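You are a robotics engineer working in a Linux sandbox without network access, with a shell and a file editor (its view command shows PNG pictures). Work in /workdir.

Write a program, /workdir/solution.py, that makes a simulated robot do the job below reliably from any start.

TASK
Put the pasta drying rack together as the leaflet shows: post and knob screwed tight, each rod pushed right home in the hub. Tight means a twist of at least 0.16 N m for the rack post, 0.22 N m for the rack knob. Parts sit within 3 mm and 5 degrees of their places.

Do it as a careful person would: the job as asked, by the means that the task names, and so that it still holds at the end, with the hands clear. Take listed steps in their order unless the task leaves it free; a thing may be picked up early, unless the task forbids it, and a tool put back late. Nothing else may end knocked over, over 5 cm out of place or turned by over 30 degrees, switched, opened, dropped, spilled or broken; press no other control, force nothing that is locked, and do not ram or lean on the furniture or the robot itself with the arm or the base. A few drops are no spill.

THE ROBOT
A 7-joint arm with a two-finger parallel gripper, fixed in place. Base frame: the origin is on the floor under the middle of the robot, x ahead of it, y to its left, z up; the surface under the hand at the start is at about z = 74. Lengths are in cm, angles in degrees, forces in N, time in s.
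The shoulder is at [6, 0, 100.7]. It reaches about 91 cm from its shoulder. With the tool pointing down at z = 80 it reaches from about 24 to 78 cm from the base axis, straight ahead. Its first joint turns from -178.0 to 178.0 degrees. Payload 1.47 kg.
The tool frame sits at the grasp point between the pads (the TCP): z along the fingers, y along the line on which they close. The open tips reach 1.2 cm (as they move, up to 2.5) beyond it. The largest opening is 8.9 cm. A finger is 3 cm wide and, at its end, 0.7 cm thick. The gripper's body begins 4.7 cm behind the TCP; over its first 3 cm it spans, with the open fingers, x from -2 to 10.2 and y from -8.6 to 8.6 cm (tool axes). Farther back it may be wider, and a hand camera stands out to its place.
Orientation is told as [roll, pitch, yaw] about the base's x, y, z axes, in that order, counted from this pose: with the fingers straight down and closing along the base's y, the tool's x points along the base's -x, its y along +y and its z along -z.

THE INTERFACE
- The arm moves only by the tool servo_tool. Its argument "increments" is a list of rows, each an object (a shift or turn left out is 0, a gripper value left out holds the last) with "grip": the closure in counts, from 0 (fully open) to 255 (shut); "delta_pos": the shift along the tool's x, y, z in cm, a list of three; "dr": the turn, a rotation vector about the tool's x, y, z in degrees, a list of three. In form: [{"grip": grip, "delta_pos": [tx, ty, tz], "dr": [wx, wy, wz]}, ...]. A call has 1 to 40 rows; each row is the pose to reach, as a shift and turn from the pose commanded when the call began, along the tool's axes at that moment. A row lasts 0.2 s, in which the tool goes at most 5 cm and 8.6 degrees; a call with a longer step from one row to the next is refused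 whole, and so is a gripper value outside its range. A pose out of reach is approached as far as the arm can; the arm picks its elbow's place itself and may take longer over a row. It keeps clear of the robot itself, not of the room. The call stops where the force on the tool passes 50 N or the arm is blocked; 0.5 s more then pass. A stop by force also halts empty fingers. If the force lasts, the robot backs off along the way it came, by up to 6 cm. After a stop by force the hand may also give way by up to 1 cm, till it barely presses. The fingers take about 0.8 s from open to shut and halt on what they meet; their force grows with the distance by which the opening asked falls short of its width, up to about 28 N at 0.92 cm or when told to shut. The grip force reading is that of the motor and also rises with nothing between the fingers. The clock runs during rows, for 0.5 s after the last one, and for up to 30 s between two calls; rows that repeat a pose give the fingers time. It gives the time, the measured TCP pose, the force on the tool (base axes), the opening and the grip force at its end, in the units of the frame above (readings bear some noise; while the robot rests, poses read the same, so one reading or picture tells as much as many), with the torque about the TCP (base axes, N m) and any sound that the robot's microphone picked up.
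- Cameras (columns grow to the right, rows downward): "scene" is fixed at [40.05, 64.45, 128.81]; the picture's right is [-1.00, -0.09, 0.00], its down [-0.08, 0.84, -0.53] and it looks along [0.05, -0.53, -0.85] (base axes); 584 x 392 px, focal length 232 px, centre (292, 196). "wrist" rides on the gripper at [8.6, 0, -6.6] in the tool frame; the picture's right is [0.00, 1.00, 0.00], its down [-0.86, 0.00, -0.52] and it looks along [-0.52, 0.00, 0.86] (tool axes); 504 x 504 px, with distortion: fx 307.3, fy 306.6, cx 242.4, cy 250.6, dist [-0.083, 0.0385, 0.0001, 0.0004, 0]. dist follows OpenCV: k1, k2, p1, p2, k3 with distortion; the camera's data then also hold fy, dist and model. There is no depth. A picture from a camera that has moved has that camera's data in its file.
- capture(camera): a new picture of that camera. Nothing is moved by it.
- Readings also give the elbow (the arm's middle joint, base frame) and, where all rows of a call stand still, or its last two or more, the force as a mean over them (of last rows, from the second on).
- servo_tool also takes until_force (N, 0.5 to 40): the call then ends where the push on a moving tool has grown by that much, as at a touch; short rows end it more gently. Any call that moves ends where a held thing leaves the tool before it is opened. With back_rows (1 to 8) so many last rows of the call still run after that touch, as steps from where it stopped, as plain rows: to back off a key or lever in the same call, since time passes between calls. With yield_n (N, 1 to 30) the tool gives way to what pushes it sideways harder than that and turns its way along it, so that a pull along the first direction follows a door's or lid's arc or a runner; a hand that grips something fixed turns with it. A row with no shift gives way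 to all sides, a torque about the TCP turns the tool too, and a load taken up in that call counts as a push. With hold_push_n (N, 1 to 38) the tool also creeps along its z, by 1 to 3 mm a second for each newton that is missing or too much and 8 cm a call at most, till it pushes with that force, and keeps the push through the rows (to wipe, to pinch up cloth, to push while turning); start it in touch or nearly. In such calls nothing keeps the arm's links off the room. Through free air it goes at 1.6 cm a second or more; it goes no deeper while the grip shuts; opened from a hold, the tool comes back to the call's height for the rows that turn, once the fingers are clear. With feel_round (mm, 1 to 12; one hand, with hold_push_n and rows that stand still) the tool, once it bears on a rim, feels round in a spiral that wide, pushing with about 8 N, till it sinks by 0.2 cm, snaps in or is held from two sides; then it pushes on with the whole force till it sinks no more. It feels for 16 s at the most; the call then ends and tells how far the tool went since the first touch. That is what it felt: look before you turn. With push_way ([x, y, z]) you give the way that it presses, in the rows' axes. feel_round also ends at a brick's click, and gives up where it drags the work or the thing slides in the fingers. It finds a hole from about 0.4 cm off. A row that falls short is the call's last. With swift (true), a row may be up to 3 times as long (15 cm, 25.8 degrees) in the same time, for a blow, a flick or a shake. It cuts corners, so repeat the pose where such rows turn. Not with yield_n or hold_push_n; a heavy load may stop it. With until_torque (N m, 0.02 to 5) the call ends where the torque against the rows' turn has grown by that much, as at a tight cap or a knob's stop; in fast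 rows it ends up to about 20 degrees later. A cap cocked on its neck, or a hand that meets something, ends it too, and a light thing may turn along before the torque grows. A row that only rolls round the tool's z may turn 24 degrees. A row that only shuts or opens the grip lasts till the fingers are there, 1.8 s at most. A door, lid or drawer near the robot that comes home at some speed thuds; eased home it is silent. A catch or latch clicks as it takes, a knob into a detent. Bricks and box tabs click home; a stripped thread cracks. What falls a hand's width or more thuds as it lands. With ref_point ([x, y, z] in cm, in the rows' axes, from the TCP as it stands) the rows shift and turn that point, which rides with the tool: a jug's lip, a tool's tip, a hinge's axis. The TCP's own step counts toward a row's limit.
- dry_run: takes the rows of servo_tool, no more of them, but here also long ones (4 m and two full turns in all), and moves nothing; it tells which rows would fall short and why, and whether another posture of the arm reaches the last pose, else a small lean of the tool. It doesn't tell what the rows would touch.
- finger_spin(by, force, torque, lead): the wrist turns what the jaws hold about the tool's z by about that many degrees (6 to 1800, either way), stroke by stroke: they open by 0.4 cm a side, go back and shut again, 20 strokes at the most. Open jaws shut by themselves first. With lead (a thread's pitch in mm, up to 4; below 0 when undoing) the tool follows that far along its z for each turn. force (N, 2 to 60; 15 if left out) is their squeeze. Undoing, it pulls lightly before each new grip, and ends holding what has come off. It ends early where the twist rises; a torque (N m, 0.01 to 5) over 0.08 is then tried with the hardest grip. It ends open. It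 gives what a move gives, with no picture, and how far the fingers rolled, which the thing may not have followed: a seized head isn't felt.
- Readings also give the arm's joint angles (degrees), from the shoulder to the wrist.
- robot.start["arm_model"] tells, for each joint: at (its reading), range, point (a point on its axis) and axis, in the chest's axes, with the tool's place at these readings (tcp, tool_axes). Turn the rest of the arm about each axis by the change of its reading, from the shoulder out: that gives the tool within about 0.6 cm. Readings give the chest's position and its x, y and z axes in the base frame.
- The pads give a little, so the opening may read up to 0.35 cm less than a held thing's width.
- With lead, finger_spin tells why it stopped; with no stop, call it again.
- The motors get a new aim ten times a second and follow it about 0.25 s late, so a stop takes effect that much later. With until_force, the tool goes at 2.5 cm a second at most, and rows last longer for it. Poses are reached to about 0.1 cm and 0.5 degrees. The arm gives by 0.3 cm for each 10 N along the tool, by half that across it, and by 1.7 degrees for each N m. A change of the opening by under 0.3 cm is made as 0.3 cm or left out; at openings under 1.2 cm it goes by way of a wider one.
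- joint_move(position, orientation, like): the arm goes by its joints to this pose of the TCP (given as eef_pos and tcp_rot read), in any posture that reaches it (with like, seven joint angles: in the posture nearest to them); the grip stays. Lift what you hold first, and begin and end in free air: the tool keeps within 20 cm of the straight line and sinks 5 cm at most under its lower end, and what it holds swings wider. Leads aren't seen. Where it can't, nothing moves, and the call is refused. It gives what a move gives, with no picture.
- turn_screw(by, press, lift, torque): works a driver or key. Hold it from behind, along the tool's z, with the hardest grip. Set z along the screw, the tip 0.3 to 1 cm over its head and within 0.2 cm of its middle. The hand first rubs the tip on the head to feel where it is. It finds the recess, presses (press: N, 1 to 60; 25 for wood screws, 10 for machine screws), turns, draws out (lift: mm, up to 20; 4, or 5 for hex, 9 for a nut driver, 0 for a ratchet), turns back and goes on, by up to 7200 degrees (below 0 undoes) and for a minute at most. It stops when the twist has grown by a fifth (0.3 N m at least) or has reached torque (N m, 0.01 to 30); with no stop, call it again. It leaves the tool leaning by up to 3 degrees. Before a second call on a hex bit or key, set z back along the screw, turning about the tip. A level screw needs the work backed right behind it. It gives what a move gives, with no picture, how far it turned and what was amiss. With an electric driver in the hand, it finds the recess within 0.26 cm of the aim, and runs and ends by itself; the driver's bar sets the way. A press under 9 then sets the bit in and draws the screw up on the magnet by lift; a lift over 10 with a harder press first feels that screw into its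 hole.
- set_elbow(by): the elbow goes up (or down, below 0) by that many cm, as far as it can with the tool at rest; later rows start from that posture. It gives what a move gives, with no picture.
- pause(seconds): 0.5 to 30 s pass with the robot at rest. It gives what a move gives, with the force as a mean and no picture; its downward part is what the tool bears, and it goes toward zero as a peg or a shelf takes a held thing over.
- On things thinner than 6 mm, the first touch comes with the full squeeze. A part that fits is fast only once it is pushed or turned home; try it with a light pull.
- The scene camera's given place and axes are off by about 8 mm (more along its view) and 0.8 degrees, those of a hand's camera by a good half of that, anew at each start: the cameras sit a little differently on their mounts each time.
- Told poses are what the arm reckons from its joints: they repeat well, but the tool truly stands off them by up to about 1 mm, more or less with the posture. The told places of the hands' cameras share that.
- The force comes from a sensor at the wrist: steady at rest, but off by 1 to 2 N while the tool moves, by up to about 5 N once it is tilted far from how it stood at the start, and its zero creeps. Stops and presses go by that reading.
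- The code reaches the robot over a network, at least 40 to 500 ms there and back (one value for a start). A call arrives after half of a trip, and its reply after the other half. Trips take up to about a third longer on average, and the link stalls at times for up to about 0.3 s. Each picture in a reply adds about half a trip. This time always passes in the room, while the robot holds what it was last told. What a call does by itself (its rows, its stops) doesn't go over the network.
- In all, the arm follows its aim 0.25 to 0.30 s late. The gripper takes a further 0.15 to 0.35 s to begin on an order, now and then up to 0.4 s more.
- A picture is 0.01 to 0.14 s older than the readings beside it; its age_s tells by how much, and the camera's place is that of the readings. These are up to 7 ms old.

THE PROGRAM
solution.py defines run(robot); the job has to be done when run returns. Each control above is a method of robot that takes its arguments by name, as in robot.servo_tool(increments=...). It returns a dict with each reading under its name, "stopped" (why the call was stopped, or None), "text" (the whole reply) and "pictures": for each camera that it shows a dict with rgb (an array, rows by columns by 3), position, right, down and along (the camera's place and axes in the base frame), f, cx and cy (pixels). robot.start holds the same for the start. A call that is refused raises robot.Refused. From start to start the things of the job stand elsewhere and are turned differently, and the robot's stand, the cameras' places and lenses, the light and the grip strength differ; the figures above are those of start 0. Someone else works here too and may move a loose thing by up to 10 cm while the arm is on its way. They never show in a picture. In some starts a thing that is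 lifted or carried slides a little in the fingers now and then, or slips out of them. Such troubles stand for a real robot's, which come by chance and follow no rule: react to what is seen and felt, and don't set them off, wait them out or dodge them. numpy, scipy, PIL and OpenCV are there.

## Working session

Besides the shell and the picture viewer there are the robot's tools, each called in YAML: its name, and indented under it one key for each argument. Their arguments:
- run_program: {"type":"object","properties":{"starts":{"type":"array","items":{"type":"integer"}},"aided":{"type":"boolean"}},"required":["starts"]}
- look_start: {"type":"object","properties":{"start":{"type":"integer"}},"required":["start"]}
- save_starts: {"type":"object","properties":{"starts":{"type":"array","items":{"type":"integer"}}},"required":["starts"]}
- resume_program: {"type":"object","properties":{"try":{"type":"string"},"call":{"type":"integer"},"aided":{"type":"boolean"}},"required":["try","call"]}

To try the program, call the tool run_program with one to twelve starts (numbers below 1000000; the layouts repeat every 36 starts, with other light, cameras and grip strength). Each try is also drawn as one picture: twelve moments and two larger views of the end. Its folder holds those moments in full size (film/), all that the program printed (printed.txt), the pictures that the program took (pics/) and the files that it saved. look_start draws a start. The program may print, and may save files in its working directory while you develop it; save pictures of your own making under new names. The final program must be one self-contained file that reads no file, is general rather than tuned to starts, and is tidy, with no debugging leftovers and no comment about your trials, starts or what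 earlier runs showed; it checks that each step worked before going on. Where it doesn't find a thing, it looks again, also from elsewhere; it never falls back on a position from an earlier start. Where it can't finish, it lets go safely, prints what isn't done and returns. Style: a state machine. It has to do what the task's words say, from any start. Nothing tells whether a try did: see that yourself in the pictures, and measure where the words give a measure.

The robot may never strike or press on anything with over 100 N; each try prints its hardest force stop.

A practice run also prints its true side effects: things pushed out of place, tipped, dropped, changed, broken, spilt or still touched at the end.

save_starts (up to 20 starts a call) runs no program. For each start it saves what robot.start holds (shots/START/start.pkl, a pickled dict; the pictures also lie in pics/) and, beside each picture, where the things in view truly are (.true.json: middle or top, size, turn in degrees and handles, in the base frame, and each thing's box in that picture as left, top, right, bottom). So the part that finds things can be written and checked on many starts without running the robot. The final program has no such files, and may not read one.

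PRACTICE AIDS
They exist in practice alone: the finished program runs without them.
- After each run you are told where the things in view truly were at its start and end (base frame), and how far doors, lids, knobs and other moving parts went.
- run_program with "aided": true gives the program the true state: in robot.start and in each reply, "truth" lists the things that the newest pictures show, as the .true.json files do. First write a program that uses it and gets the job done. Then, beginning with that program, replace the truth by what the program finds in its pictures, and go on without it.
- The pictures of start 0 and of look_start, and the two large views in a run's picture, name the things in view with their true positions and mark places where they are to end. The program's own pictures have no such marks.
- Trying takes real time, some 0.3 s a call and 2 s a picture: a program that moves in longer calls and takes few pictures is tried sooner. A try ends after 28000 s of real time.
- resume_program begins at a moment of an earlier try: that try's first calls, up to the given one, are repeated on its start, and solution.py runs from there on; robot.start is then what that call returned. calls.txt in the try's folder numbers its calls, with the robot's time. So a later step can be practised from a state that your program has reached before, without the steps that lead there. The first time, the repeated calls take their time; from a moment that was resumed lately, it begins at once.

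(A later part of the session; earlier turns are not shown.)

```bash
cd /workdir && cat src/g_job.py
```

```text
class State(Enum):
    SURVEY = auto()
    CALIBRATE = auto()
    DRAW_FOOT_NEAR = auto()
    LOCATE = auto()
    PICK = auto()
    PUT_ASIDE = auto()
    MOUNT = auto()
    TIGHTEN = auto()
    FIND_HOLES = auto()
    INSPECT = auto()
    PUSH_HOME = auto()
    RECOVER = auto()
    GIVE_UP = auto()
    END = auto()


# Distances from its place, along its axis, at which a part meets the rack and comes to rest on it.
MEETS = {POST: 1.45, HUB: 5.6, KNOB: 1.2, ROD: 2.8}
RESTS = {POST: 0.55, HUB: 0.0, KNOB: 0.7, ROD: 0.0}
PUSHES = {POST: 4.0, HUB: 6.5, KNOB: 3.5, ROD: 3.5}
# Twists (N m): the one aimed at, then the least that will do; and the grips for screwing.
TWISTS = {POST: (0.28, 0.2), KNOB: (0.3, 0.25)}
SCREW_GRIPS = {POST: grip_at(17.5, 1.5, 0, 0.75, slack=1.2), KNOB: grip_at(2.5, 1.7, 0, 1.15, slack=1.2)}
THREAD_PITCH = 1.25
SEARCH = [np.zeros(3), *heading(np.arange(0, 360, 90)) * 0.13, np.zeros(3), *heading(np.arange(22, 360, 45)) * 0.25]
STATIONS = ((50, 46), (58, 22), (62, -2), (58, -27), (38, -25), (37, 12))
FOOT_REACH = 64.0
AS_GRIPPED = [0.08, 0.03, 0.06, 0.2, 0.6, 0.2]
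SLID = [0.6, 0.04, 0.6, 0.3, 6.0, 0.3]
MOST_SETBACKS = 25


def lift_from_rack(thing):
    """The shift from a part's place to where it waits before it is put on."""
    if thing.shape is ROD:
        return thing.pose.z * (MEETS[ROD] + 1.2) + UP * 3
    return UP * (MEETS[thing.shape] + 3)


def lift_from_table(thing):
    return UP * 5


class Job:
    def __init__(self, robot):
        self.arm = Arm(robot)
        self.scene = Scene(self.arm.kinematics.shoulder)
        self.planner = Planner(self.arm.kinematics, self.scene)
        self.calibrated = self.holes_known = False
        self.tight, self.unscrewed = set(), 0.0
        self.surveys = self.setbacks = 0
        self.overview_views = []
        self.plan = self.part = self.hole = self.source = None
        self.mounting = False

    def run(self):
        state = State.SURVEY
        while state is not State.END:
            state = self.step(state)

    def step(self, state):
        try:
            return getattr(self, state.name.lower())()
        except Setback as setback:
            print(f"{state.name}: {setback}")
            self.setbacks += 1
            if state is State.GIVE_UP:
                return State.END
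            return State.RECOVER if self.setbacks < MOST_SETBACKS else State.GIVE_UP

    def wanted(self):
        """The part that is to go on next, if any."""
        for shape in (POST, HUB, KNOB):
            if shape not in self.scene.stack:
                return shape
        return ROD if len(self.scene.filled) < 6 else None

    def next_state(self):
        stack = self.scene.stack
        if self.too_far() > 0 and not stack:
            return State.DRAW_FOOT_NEAR
        if stack and stack[-1] in TWISTS and stack[-1] not in self.tight:
            return State.TIGHTEN
        if self.wanted() is ROD and not self.holes_known:
            return State.FIND_HOLES
        return State.LOCATE if self.wanted() else State.INSPECT

    def too_far(self):
        return norm((self.scene.foot.pose.p - self.arm.kinematics.shoulder)[:2]) - FOOT_REACH

    # Looking

    def look_round(self, target, distance, slant, count):
        views = []
        self.arm.open(WIDE_OPEN)
        for pose, posture in self.planner.vantages(target, distance, slant, count, self.scene.bodies()):
            self.arm.travel(pose, posture, self.scene.bodies())
            views.append(self.arm.look())
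        return views

    def around(self, thing, but=None):
        """The bodies that may hide part of a thing."""
        return [body for body in self.scene.bodies(but) if isinstance(body, (Thing, Leaflet))
                and norm(body.middle - thing.middle) > 1.5]

    def on_rack(self, thing, views, slack=0.5):
        """A part of the rack as the views show it, or None if it isn't there."""
        spread = [0.15, 0.15, slack, 1.5, 1.5, 0.1] if thing.shape is ROD else [0.15, 0.15, slack, 0.3, 0.3, 0.1]
        seen = track(thing, views, spread, thing.pose.R, 10, self.around(thing))
        return seen if seen.support > FAIR and norm(seen.middle - thing.middle) < MEETS[thing.shape] + 0.3 else None

    def check_rack(self, view):
        """Make sure that the rack, as far as it shows, still stands where it was measured."""
        held = [self.arm.held()] if self.arm.load else []
        parts = [self.scene.foot, *(self.scene.home(shape) for shape in self.scene.stack if shape is not KNOB)]
        fits = [fit(part, [view], ON_TABLE, reach=10, bodies=self.around(part) + held) for part in parts]
        stayed = [seen.support > 0.4 and norm(seen.pose.p - part.pose.p) < 0.5
                  for part, seen in zip(parts, fits) if seen.pose is not part.pose]
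        if stayed and not any(stayed):
            raise Setback("the rack isn't where it was")

    def check_load(self, view):
        """Measure how the held part sits in the fingers."""
        guess, rack = self.arm.load.carried(view.tool), self.scene.rack()
        seen = fit(guess, [view], AS_GRIPPED, view.tool.R, 6, rack)
        if seen.support < 0.85:
            slid = track(guess, [view], SLID, view.tool.R, 20, rack)
            seen = slid if slid.support > seen.support + 0.05 else seen
        if seen.support < FAIR:
            raise Setback(f"the {guess.shape.name} isn't seen clearly in the fingers")
        self.arm.load = seen.carried(view.tool.inverse())

    # Handling

    def go_to(self, stop):
        self.arm.travel(stop.hover, stop.posture, self.scene.bodies())

    def tool_for(self, place):
        """The tool pose, turned as little as can be, that puts the held part in a place."""
        held = self.arm.held().pose
        return self.arm.pose.turned(swing(held.z, place.pose.z), held.p).shifted(place.pose.p - held.p)

    def close_in(self, stop, seen):
        """From its waiting pose, bring the open hand round a thing as it has just been seen."""
        old, new = stop.thing.pose, seen.pose
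        tool = stop.tool.turned(swing(old.z, new.z), old.p).shifted(new.p - old.p)
        if self.arm.follow(self.arm.pose.steps_to(tool.shifted(-4.5 * tool.z), 0.5, 2.0)
                           + tool.shifted(-4.5 * tool.z).steps_to(tool, 0.3, 2.0), until_force=6):
            if norm(self.arm.pose.p - tool.p) > 0.25:
                raise Setback(f"the fingers met something on their way to the {seen.shape.name}")

    def grasp(self, grip, seen):
        arm = self.arm
        arm.shut()
        if abs(arm.gap - grip.width + 0.1) > 0.3:
            raise Setback(f"the fingers shut to {arm.gap:.1f} cm, which isn't the {seen.shape.name}")
        load = seen.pose
        load = (arm.pose.inverse() @ load).turned(swing(arm.pose.R.T @ load.z, arm.pose.R.T @ load.z * [1, 0, 1]))
        arm.load, arm.width = Thing(seen.shape, load.shifted([0, -load.p[1], 0])), arm.gap

    def back_off(self):
        self.arm.glide(self.arm.pose.shifted(-HOVER * self.arm.pose.z))

    def let_go(self):
        self.arm.open(min(WIDE_OPEN, self.arm.gap + 1.4))
        self.back_off()

    def push_in(self, place):
        """Push the held part along its axis into a place; tells how far short of it it stays."""
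        arm, way, shape = self.arm, place.pose.z, place.shape

        def short():
            return (arm.held().pose.p - place.pose.p) @ way - RESTS[shape]

        for _ in range(6):
            before = short()
            arm.feel(arm.pose.shifted(-way * (before + 0.4)), PUSHES[shape], 0.1)
            if short() < 0.1 or short() > before - 0.06:
                break
        return short()

    def set_down(self):
        """Lower the held part till it rests, and let go of it."""
        arm = self.arm
        arm.feel(arm.pose.shifted(UP * (TABLE - 0.3 - arm.held().lowest())), 3.0, 0.2)
        self.scene.loose.append(arm.held())
        self.let_go()

    # States

    def survey(self):
        """Find everything on the table; each new survey looks from other places."""
        arm, scene = self.arm, self.scene
        unknown = [] if scene.foot else [Box(Pose(), (44, -60, TABLE), (110, 70, TABLE + Leaflet.HEIGHT))]
        aside = heading(115 * self.surveys) * 7 * (self.surveys > 0)
        self.surveys += 1
        arm.open(WIDE_OPEN)
        views = self.overview_views = []
        for x, y in STATIONS[::1 if arm.pose.p[1] > 5 else -1]:
            spot = np.array([x, y, TABLE]) + aside
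            pose = looking_at(spot, 52, 0.5 * bearing(spot), 26)
            postures, strain = arm.kinematics.postures([pose])
            if np.isfinite(strain[0]):
                arm.travel(pose, postures[0], scene.bodies() + unknown)
                views.append(arm.look())
        measured = scene.foot
        if not scene.read_surroundings(views):
            raise Setback("the foot isn't found")
        if not self.calibrated or norm(scene.foot.pose.p - measured.pose.p) > 0.25:
            return State.CALIBRATE
        scene.foot = measured
        return self.take_stock(views)

    def take_stock(self, views):
        scene = self.scene
        scene.loose = []
        while scene.stack and not scene.filled and not self.on_rack(scene.home(scene.stack[-1]), views):
            self.tight.discard(scene.stack.pop())
        scene.filled = {hole for hole in scene.filled if self.on_rack(scene.hanging(hole), views)}
        scene.read_parts(views)
        return self.next_state()

    def calibrate(self):
        """Measure the foot's place together with the way the camera sits on the hand."""
        scene = self.scene
        views = self.look_round(scene.foot.middle, 22 + 18 * bool(scene.stack), 28, 4) + self.overview_views
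        for reach in (12, 3):
            foot = fit(scene.foot, views, ON_TABLE, reach=reach, bodies=self.around(scene.foot),
                       calibrate=not self.calibrated)
            if foot.support < FAIR:
                raise Setback("the foot isn't seen clearly")
            scene.foot = foot
        self.calibrated, self.holes_known = True, False
        scene.read_surroundings(self.overview_views)
        scene.foot = foot
        return self.take_stock(self.overview_views)

    def draw_foot_near(self):
        """Slide a foot that stands out of reach a little nearer, by its stud."""
        arm, scene, foot = self.arm, self.scene, self.scene.foot
        way = unit((arm.kinematics.shoulder - foot.pose.p) * [1, 1, 0])
        grip = grip_at(4.2, 0.4, 0, 0.45)
        tool = Pose(foot.pose(grip.pose.p), tool_axes(bearing(way) + 90, 0))
        hover = tool.shifted(UP * HOVER + way * 2)
        postures, strain = arm.kinematics.postures([hover])
        if not np.isfinite(strain[0]):
            raise Setback("the foot is out of reach")
        stop = Stop(0, foot, tool, hover, postures[0])
        arm.open(grip.opening)
        self.go_to(stop)
        self.check_rack(arm.look())
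        self.close_in(stop, foot)
        arm.shut()
        arm.glide(arm.pose.shifted(way * min(self.too_far() + 0.8, 4.3)), 0.2)
        self.let_go()
        return State.SURVEY

    def locate(self):
        """Look closely at the next part and plan how to move it."""
        scene, shape = self.scene, self.wanted()
        found = [thing for thing in scene.loose if thing.shape is shape]
        if not found:
            raise Setback(f"no loose {shape.name} is found")
        guess = min(found, key=lambda thing: norm(thing.middle - scene.foot.middle))
        views = self.look_round(guess.middle, 19 + 0.3 * shape.length, 38, 2 + (shape is KNOB))
        part = identify(guess, views, self.around(guess))
        if part.support < FAIR or part.lowest() < TABLE - 0.5:
            raise Setback(f"the {shape.name} isn't where it was seen")
        if abs(part.pose.z[2]) > np.cos(np.radians(3)):
            part = Thing.around(shape, part.middle, UP * part.pose.z[2])
        scene.loose[scene.loose.index(guess)] = self.part = part

        self.hole = None
        if shape is ROD:
            empty = [hole for hole in range(6) if hole not in scene.filled]
            self.hole = max(empty, key=lambda hole: norm(scene.home(ROD, hole).middle - part.middle))
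        self.plan = self.planner.move(part, MOUNTING_LEANS[shape], [(scene.home(shape, self.hole), 0)], lift_from_rack)
        self.mounting = self.plan is not None
        for upright in [False] if shape in (POST, ROD) or part.pose.z[2] < -0.5 else [True, False]:
            self.plan = self.plan or self.planner.move(part, ANY_LEAN, self.planner.rests(part, upright), lift_from_table)
        if not self.plan:
            raise Setback(f"no way is found to take hold of the {shape.name}")
        return State.PICK

    def pick(self):
        arm, (grip, pick, _) = self.arm, self.plan
        arm.open(grip.opening)
        self.go_to(pick)
        seen = track(pick.thing, [arm.look()], [1, 1, 0.08, 0.7, 0.7, 5], bodies=self.around(pick.thing))
        if seen.support < FAIR:
            raise Setback(f"the {seen.shape.name} isn't where it was seen")
        self.scene.loose.remove(self.part)
        self.scene.loose.append(seen)
        if norm(seen.middle - pick.thing.middle) > 0.5 or angle_between(seen.pose.z, pick.thing.pose.z) > 5:
            return State.LOCATE
        self.close_in(pick, seen)
        if fit(seen, [arm.look()], [0.1, 0.1, 0.05, 0.5, 0.5, 1], reach=8, bodies=self.around(seen)).support < FAIR:
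            raise Setback(f"the {seen.shape.name} isn't seen between the fingers")
        self.grasp(grip, seen)
        self.scene.loose.remove(seen)
        self.source = arm.pose.shifted(lift_from_table(seen)), arm.q
        arm.glide(self.source[0], 0.7)
        self.source = arm.pose, arm.q
        self.check_load(arm.look())
        return State.MOUNT if self.mounting else State.PUT_ASIDE

    def put_aside(self):
        """Lay the held part on the bare table in a way that makes it easier to take."""
        arm, place = self.arm, self.plan[2]
        self.go_to(place)
        self.check_load(arm.look())
        arm.glide(self.tool_for(place.thing).shifted(UP * 1.5))
        self.set_down()
        return State.LOCATE

    def mount(self):
        """Put the held part on the rack, feeling round for its seat if it doesn't go in at once."""
        arm, scene, place = self.arm, self.scene, self.plan[2].thing
        shape, way = place.shape, place.pose.z
        self.go_to(self.plan[2])
        view = arm.look()
        self.check_rack(view)
        self.check_load(view)
        entry, highest = min(MEETS[shape] - RESTS[shape], 1.2), 0
        for offset in SEARCH:
            before = way * (MEETS[shape] + 0.6) + place.pose.R @ offset
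            arm.glide(self.tool_for(place).shifted(before), 1.0)
            view = arm.look()
            self.check_rack(view)
            self.check_load(view)
            arm.glide(self.tool_for(place).shifted(before), 1.0)
            short = self.push_in(place)
            highest = max(highest, short)
            if short < 0.25 * entry or short < min(0.6 * entry, highest - 0.6 * entry):
                break
            arm.glide(arm.pose.shifted(way * (MEETS[shape] + 0.6 - RESTS[shape] - short)), 0.4)
        else:
            raise Setback(f"the {shape.name} doesn't go into its seat")
        self.let_go()
        if shape is ROD:
            scene.filled.add(self.hole)
        else:
            scene.stack.append(shape)
        if not self.on_rack(Thing(shape, place.pose.shifted(way * RESTS[shape])), [arm.look()]):
            raise Setback(f"the {shape.name} isn't seen on the rack")
        return self.next_state()

    def tighten(self):
        arm, scene = self.arm, self.scene
        shape = scene.stack[-1]
        grip, home = SCREW_GRIPS[shape], scene.home(shape)
        loose = Thing(shape, home.pose.shifted(UP * RESTS[shape]))
        stop = self.planner.stop(grip, [(loose, 0)], self.around(home))
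        if not np.isfinite(stop.cost):
            raise Setback(f"the top of the {shape.name} is out of reach")
        arm.open(grip.opening)
        self.go_to(stop)
        view = arm.look()
        self.check_rack(view)
        seen = self.on_rack(loose, [view])
        if not seen:
            raise Setback(f"the {shape.name} isn't seen on the rack")
        self.close_in(stop, Thing(shape, home.pose.shifted(UP * (seen.pose.p - home.pose.p)[2])))
        aimed, least = TWISTS[shape]
        for twist in (aimed, aimed, aimed, aimed, least):
            reason = arm.call("finger_spin", by=1800, force=28, torque=twist, lead=THREAD_PITCH)["stopped"]
            if reason:
                break
        self.back_off()
        seen = self.on_rack(home, [arm.look()])
        if not (seen and "torque" in (reason or "") and seen.pose.p[2] - home.pose.p[2] < 0.3):
            raise Setback(f"the {shape.name} isn't screwed tight")
        self.tight.add(shape)
        return self.next_state()

    def find_holes(self):
        scene = self.scene
        hub = scene.home(HUB)
        views = self.look_round(hub.middle, 19, 48, 3)
        seen = self.on_rack(hub, views, 0.15)
        turn, clearness = hole_bearing(seen or hub, views, self.around(hub))
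        if not seen or clearness < 0.15:
            raise Setback("the hub's holes aren't seen clearly")
        scene.hole_bearing += (turn - scene.hole_bearing + 30) % 60 - 30
        self.holes_known = True
        return self.next_state()

    def inspect(self):
        """Look the finished rack over."""
        scene = self.scene
        views = self.look_round(scene.home(HUB).middle, 30, 20, 3)
        for hole in range(6):
            home = scene.hanging(hole)
            self.part, self.hole = self.on_rack(home, views), hole
            if not self.part:
                raise Setback("a rod isn't seen in its hole")
            if norm(self.part.pose.p - home.pose.p) < 0.6:
                self.part = fit(home, views, [0.03, 0.15, 0.5, 1.5, 0.2, 0.1], home.pose.R, 10, self.around(home))
            if (self.part.pose.p - home.pose.p) @ home.pose.z > 0.15:
                return State.PUSH_HOME
        print("The rack is put together.")
        return State.END

    def push_home(self):
        """Take hold of a rod that stands out of its hole and push it right in."""
        arm, rod, home = self.arm, self.part, self.scene.home(ROD, self.hole)
        stops = [(self.planner.stop(grip, [(rod, 0)], self.around(rod), limit=20), grip)
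                 for grip in grips(ROD, MOUNTING_LEANS[ROD])[:40]]
        stop, grip = min(stops, key=lambda pair: pair[0].cost + pair[1].cost)
        if not np.isfinite(stop.cost):
            raise Setback("a rod that stands out is out of reach")
        arm.open(grip.opening)
        self.go_to(stop)
        self.close_in(stop, rod)
        arm.shut()
        arm.feel(arm.pose.shifted(rod.pose.z * ((home.pose.p - rod.pose.p) @ rod.pose.z - 0.4)), 3.5)
        self.let_go()
        self.setbacks += 1
        return State.INSPECT if self.setbacks < MOST_SETBACKS else State.GIVE_UP

    def recover(self):
        """Put what is held back where it was taken from, and get the hand clear."""
        arm = self.arm
        if arm.load:
            arm.travel(*self.source, self.scene.bodies())
            self.set_down()
        else:
            self.let_go()
        return State.SURVEY

    def give_up(self):
        """Tell what isn't done, set down what is held and get the hand clear."""
        scene = self.scene
        missing = [f"the {shape.name} isn't on the rack" for shape in (POST, HUB, KNOB) if shape not in scene.stack]
        missing += [f"the {shape.name} isn't tight" for shape in TWISTS if shape not in self.tight]
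        print("Not done:", ", ".join([*missing, f"{6 - len(scene.filled)} rods aren't in the hub"]))
        try:
            self.recover()
        except Setback:
            if self.arm.load:
                self.set_down()
        return State.END


def run(robot):
    Job(robot).run()
```

```bash
cd /workdir && cat src/c_see.py src/d_survey.py
```

```text
MOUNT = Pose([8.62, 0, -6.55], axes([-0.517, 0, 0.856], [0, 1, 0]))


def ramp(values, low, high):
    return np.clip((values - low) / (high - low), 0, 1)


class Camera:
    """What holds for all pictures of the hand camera: its error on the mount and colour cast."""

    def __init__(self):
        self.error = Pose()
        self.cast = np.zeros(3, np.float32)


class View:
    """A picture of the hand camera."""

    def __init__(self, camera, picture, tool, gap):
        self.camera, self.lens, self.gap = camera, picture, gap
        self.rgb = np.asarray(picture["rgb"], np.float32)
        facing = axes(picture["along"], picture["right"])
        self.tool = Pose(tool.p, facing @ MOUNT.R.T)
        self.fingers = finger_boxes(self.tool, gap)

    @property
    def pose(self):
        return self.tool @ MOUNT @ self.camera.error

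    def project(self, points):
        local = self.pose.local(points)
        depth = np.maximum(local[..., 2], 0.1)
        x, y = np.clip(local[..., 0] / depth, -2, 2), np.clip(local[..., 1] / depth, -2, 2)
        k1, k2, p1, p2 = self.lens["dist"][:4]
        r = x * x + y * y
        radial = 1 + k1 * r + k2 * r * r
        u = x * radial + 2 * p1 * x * y + p2 * (r + 2 * x * x)
        v = y * radial + 2 * p2 * x * y + p1 * (r + 2 * y * y)
        return np.stack([self.lens["f"] * u + self.lens["cx"],
                         self.lens["fy"] * v + self.lens["cy"]], -1)

    def framed(self, pixels, border=4):
        rows, columns = self.rgb.shape[:2]
        return ((pixels > border) & (pixels < np.array([columns, rows]) - 1 - border)).all(-1)

    def colours(self, pixels):
        return cv2.remap(self.rgb, pixels.astype(np.float32), None, cv2.INTER_LINEAR,
                         borderMode=cv2.BORDER_REPLICATE)

    def tints(self, rgb):
        """Warmth, greenness and lightness of colours, counted from those of the table."""
        r, g, b = np.moveaxis(np.log(rgb + 6) - self.camera.cast, -1, 0)
        return r - (g + b) / 2, g - (r + b) / 2, g

    def hidden(self, points, bodies, margin=0.1):
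        """Which points have one of the bodies between them and the camera."""
        eye = self.pose.p
        span, rays = norm(points - eye), unit(points - eye)
        hidden = np.zeros(len(points), bool)
        for body in bodies:
            along = rays @ (body.middle - eye)
            near = np.flatnonzero(~hidden & (norm(eye + rays * along[:, None] - body.middle)
                                             < body.bound + margin))
            t = along[near, None] + np.linspace(-1, 1, 25) * body.bound
            t = np.clip(t, 0, span[near, None] - 2 * margin - 0.3)
            hidden[near] = (body.distance(eye + rays[near, None] * t[..., None]) < margin).any(1)
        return hidden

    def edges(self, thing, reach, bodies):
        """For points of a thing's silhouette: the picture's edge within reach pixels of each."""
        eye = self.pose.p
        points, tangents, normals = thing.outline(eye, max(norm(thing.middle - eye), 10) / 70)
        outside = points + normals * norm(points - eye)[:, None] / 120
        pixels = self.project(points)
        keep = (self.framed(pixels) & ~self.hidden(outside, [*self.fingers, *bodies])
                & ~self.hidden(eye + (outside - eye) * 9, [thing], 0))
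        if keep.sum() < 8:
            return None
        points, tangents, normals, pixels = (a[keep] for a in (points, tangents, normals, pixels))
        along = unit(self.project(points + 0.01 * tangents) - pixels)
        across = along[:, ::-1] * [1, -1]
        gain = ((self.project(points + 0.01 * normals) - pixels) * across).sum(1) / 0.01
        across *= np.sign(gain)[:, None]

        step = max(0.5, reach / 12)
        s = np.arange(-reach - 5 * step, reach + 5.5 * step, step)
        line = pixels[:, None] + s[:, None] * across[:, None]
        rgb = sum(self.colours(line + k * along[:, None]) for k in (-1.5, 0, 1.5)) / 3
        slope = norm(gaussian_filter1d(rgb, 1.5, axis=1, order=1))
        before, at, after = slope[:, 4:-6], slope[:, 5:-5], slope[:, 6:-4]
        strength = at / (at + 4) * (at > 0.8) * (at >= before) * (at > after)
        if thing.shape.wooden:
            wood = ramp(self.tints(rgb)[0], 0.02, 0.25)
            strength *= ramp(wood[:, :-10], 0, 0.3) * (1 + 3 * ramp(wood[:, :-10] - wood[:, 10:], 0, 0.6))
        best = np.argmax(strength * np.exp(-0.5 * (s[5:-5] / reach) ** 2), axis=1)
        before, at, after, strength = (a[np.arange(len(best)), best] for a in (before, at, after, strength))
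        peak = 0.5 * (before - after) / np.minimum(before - 2 * at + after, -1e-6)
        offset = s[5 + best] + step * np.clip(peak, -0.5, 0.5)
        return Edges(points, normals * np.abs(gain)[:, None], across, offset, ramp(strength, 0, 0.5))


@dataclass
class Edges:
    points: np.ndarray
    gain: np.ndarray
    across: np.ndarray
    offset: np.ndarray
    weight: np.ndarray

    def slopes(self, centre, frame):
        """How the offsets change with a shift (cm) and a turn (degrees) about centre."""
        turning = np.radians(np.cross(self.points - centre, self.gain))
        return np.hstack([self.gain @ frame, turning @ frame])


def fit(thing, views, spread, frame=np.eye(3), reach=12.0, bodies=(), calibrate=False):
    """Move a thing till its silhouette lies on the edges in the views.

    spread says how far it may be off (shifts and turns along the axes of frame). With
    calibrate, the camera's error on its mount is found along with it.
    """
    spread = np.r_[spread, np.repeat([0.6, 1.0], 3) * (calibrate or 1e-4), 0.3, [0.7] * 2 * len(views)]
    moved = np.zeros(len(spread))
    for reach in np.maximum(3.0, reach * np.array([1, 1, 0.6, 0.35, 0.2, 0])[(0 if reach > 4 else 4):]):
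        blocks, seen = [], []
        for k, view in enumerate(views):
            edges = view.edges(thing, reach, bodies)
            if edges is not None:
                block = np.zeros((len(edges.offset), len(spread)))
                block[:, :6] = edges.slopes(thing.middle, frame)
                block[:, 6:12] = -edges.slopes(view.pose.p, view.pose.R)
                block[:, 12] = 1
                block[:, 13 + 2 * k:15 + 2 * k] = edges.across
                blocks.append(block)
                seen.append(edges)
        if not seen:
            return Thing(thing.shape, thing.pose)
        J = np.vstack(blocks)
        offset = np.concatenate([edges.offset for edges in seen])
        weight = np.concatenate([edges.weight for edges in seen])
        share = np.concatenate([[min(1, 25 / len(edges.weight))] * len(edges.weight) for edges in seen])
        miss = offset
        for scale in np.geomspace(reach, max(0.5, reach / 8), 6):
            weighted = J.T * weight * share / (1 + (miss / scale) ** 2) / max(1.0, reach / 6) ** 2
            step = np.linalg.solve(weighted @ J + np.diag(spread ** -2), weighted @ offset - moved / spread ** 2)
            miss = offset - J @ step
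        moved[:12] += step[:12]
        pose = thing.pose.turned(rotation(frame @ step[3:6]), thing.middle).shifted(frame @ step[:3])
        borne = (weight > 0.3) & (np.abs(miss) < 1.0)
        ends = np.abs(unit(J[:, :3] @ frame.T) @ pose.z) > 0.5
        support = borne.mean()
        if thing.shape.length > 4 * thing.shape.radius and ends.any():
            support = 0.6 * support + 0.4 * borne[ends].mean()
        thing = Thing(thing.shape, pose, float(support))
        if calibrate:
            views[0].camera.error @= Pose(step[6:9], rotation(step[9:12]))
    return thing


ON_TABLE = [1.0, 1.0, 0.01, 0.01, 0.01, 0.01]
ANYHOW = [1.0, 1.0, 1.0, 8.0, 8.0, 8.0]
GOOD, FAIR = 0.8, 0.55


def track(thing, views, spread, frame=np.eye(3), reach=12.0, bodies=()):
    """Like fit, but where that fails it begins anew from places further off."""
    best = fit(thing, views, spread, frame, reach, bodies)
    shifts = [thing.pose.z * along for along in (1, -1, 2, -2, 3, -3)]
    shifts += [*(frame * np.minimum(spread[:3], 1.0)).T, *(-frame * np.minimum(spread[:3], 1.0)).T]
    for shift in shifts:
        if best.support < GOOD and 0.3 < norm(shift) and norm(shift @ frame / spread[:3]) < 3.5:
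            other = fit(Thing(thing.shape, thing.pose.shifted(shift)), views, spread, frame, reach, bodies)
            best = other if other.support > best.support + 0.05 else best
    return best


def identify(thing, views, bodies=()):
    """Find how a thing lies, from its rough place: upright, upside down or on its side."""
    best = fit(thing, views, ANYHOW, bodies=bodies)
    if thing.shape in (ROD, POST):
        return best if best.support > GOOD else track(best, views, ANYHOW, bodies=bodies)
    for axis in (UP, -UP, *heading(np.arange(0, 360, 45)), *(heading(np.arange(0, 360, 60)) - UP)):
        if best.support < 0.9:
            other = fit(Thing.around(thing.shape, thing.middle, axis), views, [1, 1, 1, 15, 15, 15], bodies=bodies)
            better = other.support > best.support + 0.02 and other.lowest() > TABLE - 0.4
            best = other if better else best
    return best


def hole_bearing(hub, views, bodies):
    """The bearing (0 to 60) of the holes in an upright hub's rim, and how clearly they show."""
    turns, heights = np.arange(0, 360, 0.5), np.linspace(-0.9, 0.9, 19)
    out = heading(turns)
    rim = hub.pose.p + UP * (HOLE_HEIGHT - SEATS[HUB]) + out * HUB.radius
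    r = np.hypot(heights[:, None], np.radians(np.arange(-15, 15.1, 0.5)) * HUB.radius)
    inside, around = ramp(HOLE_RADIUS - r, -0.03, 0.06), (r > HOLE_RADIUS + 0.05) & (r < HOLE_RADIUS + 0.35)
    pattern = around / around.sum() - inside / inside.sum()
    total, weights = 0, 1e-6
    for view in views:
        light = view.tints(view.colours(view.project(rim + UP * heights[:, None, None])))[2]
        dark = sum(correlate1d(row, part, mode="wrap") for row, part in zip(light, pattern))
        facing = (out * unit((view.pose.p - rim) * [1, 1, 0])).sum(1)
        seen = view.framed(view.project(rim), 20) & ~view.hidden(rim + out * 0.3, [*view.fingers, *bodies], 0.6)
        weight = gaussian_filter1d(ramp(facing, 0.55, 0.95) * seen, 6, mode="wrap").reshape(6, -1)
        total, weights = total + (dark.reshape(6, -1) * weight).sum(0), weights + weight.sum(0)
    score = total / weights
    peak = np.argmax(score)
    near = np.arange(-14, 15)
    share = np.maximum(0, score[(peak + near) % len(score)] - 0.4 * score[peak]) + 1e-9
    return (peak + near @ share / share.sum()) * 0.5, float(score[peak])


def rectangle(x0, x1, half_width):
    return np.array([[x0, -half_width], [x1, -half_width], [x1, half_width], [x0, half_width]])


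def circle(radius):
    return heading(np.arange(0, 360, 10))[:, :2] * radius


class Overview:
    """The tints of the table as seen from straight above, put together from several views."""
    STEP = 0.3
    CORNER = np.array([8.0, -66.0])

    def __init__(self, views, level, bodies=()):
        cells = np.stack(np.mgrid[:325, :490], -1) * self.STEP + self.CORNER
        self.points = np.dstack([cells, np.full(cells.shape[:2], level)])
        coarse = self.points[2::5, 2::5]
        total, weights = 0, 0
        for view in views:
            pixels = view.project(self.points)
            hidden = view.hidden(coarse.reshape(-1, 3), [*view.fingers, *bodies], 0.8)
            hidden = np.kron(hidden.reshape(coarse.shape[:2]), np.ones((5, 5), bool))
            weight = (view.framed(pixels) & ~hidden) * unit(view.pose.p - self.points)[..., 2] ** 24
            total = total + np.stack(view.tints(view.colours(pixels))) * weight
            weights = weights + weight
        self.seen = weights > 0
        self.warm, self.green, self.light = (self.blurred(t / np.maximum(weights, 1e-30), 0.25) for t in total)

    def blurred(self, image, size):
        return cv2.GaussianBlur(image.astype(np.float32), (0, 0), size / self.STEP)

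    def room(self, mask):
        """For each cell of a mask, how far away its border is."""
        return cv2.distanceTransform(np.pad(mask, 1).astype(np.uint8), cv2.DIST_L2, 3)[1:-1, 1:-1] * self.STEP

    def table_tints(self):
        """The commonest tints, which are those of the bare table."""
        tints = np.stack([self.warm, self.green, self.light], -1)[self.seen][::7]
        common = np.median(tints, axis=0)
        for limit in (0.1, 0.05, 0.03):
            common = np.median(tints[norm(tints[:, :2] - common[:2]) < limit], axis=0)
        return common

    def bare(self):
        """Where the table's top is seen with nothing on it."""
        plain = (self.blurred(self.warm - self.green, 0.4) < 0.06) & (np.abs(self.blurred(self.green, 0.6)) < 0.035)
        plain = self.room(self.seen & plain & (self.light > -0.9)) > 1.0
        _, labels, stats, _ = cv2.connectedComponentsWithStats(plain.astype(np.uint8))
        return labels == 1 + np.argmax(np.r_[stats[1:, cv2.CC_STAT_AREA], 0])

    def table(self):
        inside = np.zeros(self.seen.shape, np.uint8)
        cells = cv2.findNonZero(self.bare().astype(np.uint8))
        if cells is not None:
            cv2.fillConvexPoly(inside, cv2.convexHull(cells), 1)
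        return inside > 0

    def rims(self, image, contrast, where):
        """A map whose sum over a shape tells how much of its rim lies on a drop in the image."""
        slope = np.stack(np.gradient(self.blurred(image, 0.2)))
        slope *= (where & (self.room(self.seen) > 1)) / np.maximum(np.hypot(*slope), contrast * self.STEP)
        return -(np.gradient(slope[0], axis=0) + np.gradient(slope[1], axis=1)).astype(np.float32)

    def matches(self, rims, outline, angles=(0,)):
        """For each cell: how much of an outline is borne out there at best, and at which angle."""
        size = int(norm(outline).max() / self.STEP) + 2
        length = norm(outline - np.roll(outline, 1, axis=0)).sum() / self.STEP
        scores, turns = np.zeros_like(rims), np.zeros_like(rims)
        for angle in angles:
            corners = (outline @ rotation(UP * angle)[:2, :2].T / self.STEP + size)[:, ::-1]
            shape = np.zeros((2 * size + 1, 2 * size + 1), np.uint8)
            cv2.fillPoly(shape, [np.round(corners * 16).astype(np.int32)], 1, shift=4)
            score = cv2.filter2D(rims, -1, shape.astype(np.float32) / length, borderType=cv2.BORDER_CONSTANT)
            turns[score > scores] = angle
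            scores = np.maximum(scores, score)
        return scores, turns

    def best(self, matches, least, taken=()):
        """The pose of the best match that lies in none of the things taken, if it is good enough."""
        scores, turns = matches
        cells = np.argwhere(scores > least)
        for thing in taken:
            cells = cells[thing.distance(self.points[tuple(cells.T)] * [1, 1, 0] + UP * thing.middle[2]) > 0.45]
        if not len(cells):
            return None
        cell = tuple(cells[np.argmax(scores[tuple(cells.T)])])
        return Pose(self.points[cell], rotation(UP * turns[cell]))

    def cell(self, point):
        index = np.round((point[:2] - self.CORNER) / self.STEP).astype(int)
        return tuple(np.clip(index, 0, np.array(self.seen.shape) - 1))

    def paleness(self):
        return np.minimum(self.warm, 0.1) - 1.5 * self.green + 0.3 * self.light


POST_OUTLINE = np.array([[-11.8, -1.5], [6.2, -1.5], [6.2, -0.7], [10.5, -0.7],
                         [10.5, 0.7], [6.2, 0.7], [6.2, 1.5], [-11.8, 1.5]])
SEATS = {POST: 3.57, HUB: 21.57, KNOB: 25.97}
HOLE_HEIGHT, HOLE_RADIUS, HOLE_END, DROOP = 22.87, 0.6, 1.4, 2.1


class Scene:
    """What is known of the things on the table."""

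    def __init__(self, shoulder):
        self.robot = Thing(SHOULDER, Pose(shoulder - UP * 32))
        self.foot = self.leaflet = self.overview = None
        self.stands, self.loose = [], []
        self.stack = []
        self.hole_bearing = 0.0
        self.filled = set()

    def home(self, shape, hole=0):
        """A part in its place on the rack."""
        base = self.foot.pose.p
        if shape is not ROD:
            return Thing(shape, Pose(base + UP * SEATS[shape]))
        out = heading(self.hole_bearing + 60 * hole)
        return Thing(ROD, Pose(base + UP * HOLE_HEIGHT + out * HOLE_END, axes(out, UP)))

    def hanging(self, hole):
        """A rod in its hole, drooping as the play lets it."""
        pose = self.home(ROD, hole).pose
        return Thing(ROD, pose.turned(rotation(-DROOP * pose.y), pose([0, 0, 1.4])))

    def rack(self):
        return [self.home(shape) for shape in self.stack] + [self.hanging(hole) for hole in self.filled]

    def bodies(self, but=None):
        bodies = [self.robot, self.leaflet, self.foot, *self.stands, *self.loose, *self.rack()]
        return [body for body in bodies if body is not None and body is not but]

    def tall(self):
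        return [body for body in (self.leaflet, *self.rack()) if body is not None]

    def read_surroundings(self, views):
        """Find the table, the leaflet, the boards and the foot."""
        warm, green, light = Overview(views, TABLE).table_tints()
        views[0].camera.cast += light + np.array([warm - green, 0, -warm - 2 * green]) * 2 / 3
        low = self.overview = Overview(views, TABLE + 0.6, self.rack())
        table = low.table()
        self.top, low.table_room = low.room(~table) < 0.7, low.room(table)

        rims = low.rims(low.paleness(), 0.05, self.top)
        found = low.best(low.matches(rims, rectangle(0, 8, Leaflet.WIDTH / 2), range(-50, 51, 2)), 0.42)
        if found:
            self.leaflet = Leaflet(found.shifted(-0.6 * UP))

        rims = low.rims(low.green + 0.2 * low.light, 0.03, self.top)
        self.stands = []
        board = low.best(low.matches(rims, rectangle(-10, 10, 11.5), range(0, 180, 2)), 0.55)
        if board:
            self.stands += [Box(board, (-10, -11.5, -1), (10, 11.5, 0.3))]
            self.stands += [Box(board, (x - 0.5, -11, 0), (x + 0.5, 11, 2.0)) for x in (-5.5, 5.5)]
        board = low.best(low.matches(rims, rectangle(-14, 14, 6.5), range(0, 180, 2)), 0.55, self.stands[:1])
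        if board:
            green = low.blurred(low.green, 1.0)
            end = max(board([[10, 0, 0.3], [-10, 0, 0.3]]), key=lambda point: green[low.cell(point)])
            cup = fit(Thing(CUP, Pose(end)), views, [0.4, 0.4, 0.01, 0.01, 0.01, 0.01], reach=5)
            self.stands += [Box(board, (-14.1, -6.6, -1), (14.1, 6.6, 0.3)), cup]

        high = Overview(views, TABLE + 3.4, [self.leaflet] if self.leaflet else [])
        found = high.best(high.matches(high.rims(high.paleness(), 0.05, self.top), circle(FOOT.radius)), 0.6)
        if found:
            self.foot = fit(Thing(FOOT, Pose(found.p - 3.4 * UP)), views, ON_TABLE, bodies=self.rack())
        return found is not None

    def read_parts(self, views):
        """Find the parts that aren't on the rack yet."""
        over = Overview(views, TABLE + 2.4, self.tall())
        light = over.rims(ramp(over.warm, 0.03, 0.25), 0.3, self.top)
        dark = over.rims(ramp(over.warm, 0.15, 0.35) * ramp(-over.green, -0.05, 0), 0.4, self.top)
        self.loose = []
        for shape, rims, outline, angles in ((HUB, dark, circle(HUB.radius), [0]),
                                             (POST, light, POST_OUTLINE, range(0, 360, 4)),
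                                             (ROD, light, rectangle(-8.5, 8.5, 0.5), range(0, 180, 3)),
                                             (KNOB, light, circle(KNOB.radius), [0])):
            missing = 6 - len(self.filled) if shape is ROD else int(shape not in self.stack)
            matches = over.matches(rims, outline, angles if missing else [])
            for _ in range(missing):
                found = over.best(matches, 0.3 if shape is HUB else 0.56, self.loose)
                if found:
                    guess = Thing.around(shape, found.p, found.x if len(angles) > 1 else UP)
                    self.loose.append(identify(guess, views, self.tall()))
```

```bash
cd /workdir && cat src/z_debug.py tmp/lib.py tmp/sm.py tmp/build.sh tmp/ed.py; ls runs | tail -30; ls runs/020_start2 runs/020_start2/film
```

```text
# ---- practice wrapper
import pickle as _pk, time as _tm, traceback as _tb
np.set_printoptions(precision=2, suppress=True, linewidth=200)
_D = dict(n=0, calls=0, truth=None, fits=[], t=0, depth=0, state='')
_NAME = {'post': 'rack post', 'hub': 'rack hub', 'knob': 'rack knob', 'rod': 'drying rod', 'foot': 'marble foot'}
class _Robot:
    def __init__(s, r): s._r = r; s.start = r.start; s.Refused = r.Refused
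    def __getattr__(s, k):
        def f(**a):
            try: o = getattr(s._r, k)(**a)
            except s.Refused as e: print('    REFUSED', k, np.round(a.get('like', 0)), str(e)[:80]); raise
            _D['calls'] += 1
            if k == 'joint_move': print('      jm', np.round(o['joint angles']).astype(int), np.round(o['eef_pos']))
            if 'time_s' in o: _D['t'] = o['time_s']
            if k == 'capture': _D['truth'] = o.get('truth')
            elif k == 'finger_spin': print('    spin', a['torque'], {x: o[x] for x in o if x in ('stopped', 'fingers rolled', 'strokes', 'wrist_torque', 'finger_gap')}, 'z', o['eef_pos'][2], [l for l in o['text'].split('\n') if ':' not in l][:3])
            else:
                odd = [l for l in o['text'].split('\n') if not l.startswith(('time_s', 'eef_pos', 'tcp_rot', 'contact_force', 'wrist_torque', 'finger_', 'joint', 'elbow', 'chest', 'truth', 'mean force')) and l.strip()]
                if odd: print('    #%d' % _D['calls'], o['eef_pos'], 'F', o['contact_force'], 'gap', o['finger_gap'], str(odd).replace('the force on the tool changed by as much as was asked', 'touch').split('; the commanded')[0][:200], [l for l in odd if 'sound' in l or 'heard' in l] or '')
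                if k == 'joint_move' and np.abs(np.array(o['joint angles']) - a['like']).max() > 25: print('    posture', np.round(a['like']), '->', o['joint angles'])
            return o
        return f
_look = Arm.look
def look(s):
    v = _look(s); _D['n'] += 1; v.n = _D['n']; v.truth = _D['truth']
    _pk.dump(dict(pic={k: x for k, x in v.lens.items() if k != 'rgb'}, png=cv2.imencode('.png', v.lens['rgb'])[1], p=s.pose.p, R=s.pose.R, q=s.q, gap=s.gap, truth=v.truth, state=_D['state'],
                  error=(s.camera.error.p, s.camera.error.R), cast=s.camera.cast.copy()), open('v%03d.pkl' % v.n, 'wb'))
    return v
Arm.look = look
def _say(tag, t, views):
    c = [x for v in views for x in v.truth or [] if x['name'] == _NAME.get(t.shape.name)]
    e = ''
    if c:
        c = min(c, key=lambda x: norm(t.middle - x['centre'])); e = 'err %s tilt %d' % (t.middle - c['centre'], c['tilt']) + (' yaw %d' % c['yaw'] if t.shape in (HUB, ROD) else '')
    print('    %s %s v%d s%.2f %s tilt %.1f az %.1f %s' % (tag, t.shape.name, views[-1].n, t.support, t.middle, angle_between(t.pose.z, UP), bearing(t.pose.z), e))
def _pack(b):
    if isinstance(b, Thing): return (b.shape.name, b.pose.p, b.pose.R)
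    if isinstance(b, Leaflet): return ('leaflet', b.pose.p, b.pose.R)
def _wrap(name):
    f = globals()[name]
    def g(thing, views, *a, **k):
        _D['depth'] += 1
        try: t = f(thing, views, *a, **k)
        finally: _D['depth'] -= 1
        if not _D['depth'] and views:
            if thing.shape is not CUP: _say(name, t, views)
            _D['fits'].append((name, _D['state'], [v.n for v in views], _pack(thing), _pack(t), t.support))
        return t
    globals()[name] = g
for _n in ('fit', 'track', 'identify'): _wrap(_n)
_hb = hole_bearing
def hole_bearing(hub, views, bodies):
    r = _hb(hub, views, bodies); print('    holes', r, [x['yaw'] % 60 for x in views[0].truth or [] if x['name'] == 'rack hub']); return r
_sw = Arm.swing_to
def swing_to(s, pose, q):
    r = _sw(s, pose, q)
    if not (q[1] > -35 and q[5] > 5): print('      sv', q.round().astype(int), '->', s.q.round().astype(int), s.pose.p.round(), 'gap %.1f %.1f' % s.pose.gap_to(pose))
    return r
Arm.swing_to = swing_to
_push = Job.push_in
def push_in(s, place):
    r = _push(s, place); print('    pushed %s short %.2f' % (place.shape.name, r)); return r
Job.push_in = push_in
_cl = Job.check_load
def check_load(s, view):
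    a = s.arm.load; _cl(s, view); b = s.arm.load
    print('      load moved', b.pose.p - a.pose.p, '%.1f deg' % angle_between(a.pose.z, b.pose.z))
Job.check_load = check_load
_step = Job.step
def step(s, state):
    _D['state'] = state.name
    print('%s call %d t=%.0f cpu=%.0f' % (state.name, _D['calls'], _D['t'], _tm.process_time()))
    r = _step(s, state)
    if state is State.CALIBRATE: print('    camera', s.arm.camera.error.p, rotation_vector(s.arm.camera.error.R))
    if r is State.PICK:
        g, a, b = s.plan
        print('    plan', 'mount' if s.mounting else 'aside', 'grip', g.pose.p, 'lean %.0f' % np.degrees(np.arctan2(-g.pose.z[0], -g.pose.z[2])), 'open %.1f cost %.1f %.1f %.1f' % (g.opening, g.cost, a.cost, b.cost), a.posture.round().astype(int), b.posture.round().astype(int))
    if _STOP(s, state, r): return State.END
    return r
Job.step = step
_STOP = lambda job, state, nxt: False
def run(robot):
    job = Job(_Robot(robot))
    try: job.run()
    except Exception: print(_tb.format_exc())
    _pk.dump(_D['fits'], open('fits.pkl', 'wb'))
    print(' ' * 3000 + '\nEND setbacks %d stack %d rods %d t=%.0f cpu=%.0f' % (job.setbacks, len(job.scene.stack), len(job.scene.filled), _D['t'], _tm.process_time()))
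import pickle,glob,sys,os,time
_src=''.join(open(f).read() for f in sorted(glob.glob('/workdir/src/[a-h]_*.py')))
exec(compile(_src,'SRC','exec'))
open('/workdir/tmp/_src.py','w').write(_src)
np.set_printoptions(precision=2,suppress=True,linewidth=200)
def load(f,cam,own=False):
    D=pickle.load(open(f,'rb'))
    if 'png' in D: D['pic']['rgb']=cv2.imdecode(D['png'],1)
    if own: cam.error=Pose(*D['error']); cam.cast=D['cast']
    v=View(cam,D['pic'],Pose(D['p'],D['R']),D.get('gap',8.9)); v.truth=D.get('truth'); v.name=f; v.state=D.get('state'); v.q=D.get('q'); v.D=D; return v
def tile(ims,cols,out='/workdir/tmp/a.png'):
    ims=[np.clip(i,0,255).astype(np.uint8) for i in ims]; ims=[i if i.ndim==3 else cv2.cvtColor(i,cv2.COLOR_GRAY2BGR) for i in ims]
    h=max(i.shape[0] for i in ims); w=max(i.shape[1] for i in ims)
    ims=[cv2.copyMakeBorder(i,0,h-i.shape[0]+2,0,w-i.shape[1]+2,0) for i in ims]
    while len(ims)%cols: ims.append(ims[0]*0)
    cv2.imwrite(out,np.vstack([np.hstack(ims[i:i+cols]) for i in range(0,len(ims),cols)]))
def true(v,name):
    return [x for x in v.truth or [] if name in x['name']]
# sm.py run [-v]: compact summary of logs
import sys,glob,re
run=sys.argv[1]; 
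for d in sorted(glob.glob(f'/workdir/runs/{run}_start*'),key=lambda d:int(d.split('start')[1])):
    L=open(d+'/printed.txt').read().split('\n'); out=[]; st=''
    for i,l in enumerate(L):
        m=re.match(r'([A-Z_]+) call (\d+)',l)
        if m: st=m.group(1)[:6]+m.group(2)
        if re.match(r'[A-Z_]+: ',l): out.append(f'  [{st}] '+l.split(': ',1)[1][:110])
        elif l.startswith(('Traceback','Not done')) or 'Error' in l: out.append('  '+l[:150])
        elif 'REFUSED' in l or l.startswith('    posture'): out.append(f'  [{st}]'+l[3:120])
        elif 'plan aside' in l or st.startswith(('PUSH_H','DRAW')) and m: out.append(f'  [{st}] '+l.strip()[:75])
        elif 'pushed' in l and float(l.split()[-1])>.25: out.append(f'  [{st}] '+l.strip())
        elif 'load moved' in l:
            v=[float(x) for x in re.findall(r'-?\d+\.\d*',l)]
            if max(map(abs,v[:3]))>.4 or v[3]>3: out.append(f'  [{st}] '+l.strip())
        elif l.startswith('    spin') and 'None' not in l and 'rose to the torque' not in l: out.append(f'  [{st}] '+l.strip()[:170])
        elif '-s' in sys.argv and re.search(r' s0\.[0-6]\d ',l) and ' s0.00' not in l: out.append(f'  [{st}] '+l.strip()[:110])
    o2=[]
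    for l in out:
        if o2 and o2[-1][0].split(']')[-1][:14]==l.split(']')[-1][:14] and 'pushed' in l: o2[-1][1]+=1
        else: o2.append([l,1])
    print(d.split('/')[-1],[l for l in L if l.startswith('END')],'DONE' if any('is put together' in l for l in L) else '')
    for l,n in o2: print(l+(f' x{n}' if n>1 else ''))
#!/bin/bash
# build.sh [extra files]: practice build
cd /workdir && cat src/[a-h]_*.py src/z_debug.py "$@" > solution.py && python3 -c "import ast;ast.parse(open('solution.py').read())" && wc -l solution.py
def sub(f,a,b):
    f='/workdir/src/'+f; s=open(f).read(); assert s.count(a)==1,(f,a,s.count(a)); open(f,'w').write(s.replace(a,b))
def between(f,a,b,new):
    """replace from marker a up to (not including) marker b (None = end of file)"""
    f='/workdir/src/'+f; s=open(f).read(); assert s.count(a)==1,(f,a,s.count(a)); i=s.index(a); j=s.index(b,i+1) if b else len(s); open(f,'w').write(s[:i]+new+s[j:])
014_start7
014_start8
014_start9
015_start1
015_start20
016_start1
016_start18
016_start3
016_start30
017_start1
017_start20
018_start1
018_start20
018_start3
019_start1
019_start20
019_start7
019_start8
020_start0
020_start14
020_start16
020_start18
020_start2
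020_start21
020_start23
020_start3
020_start30
020_start31
020_start5
020_start9
runs/020_start2:
calls.txt
film
film.png
fits.pkl
pics
printed.txt
solution.py
v001.pkl
v002.pkl
v003.pkl
v004.pkl
v005.pkl

runs/020_start2/film:
00_0s.png
01_12s.png
02_17s.png
03_28s.png
04_39s.png
05_44s.png
06_55s.png
07_60s.png
08_71s.png
09_82s.png
10_87s.png
11_96s.png
```

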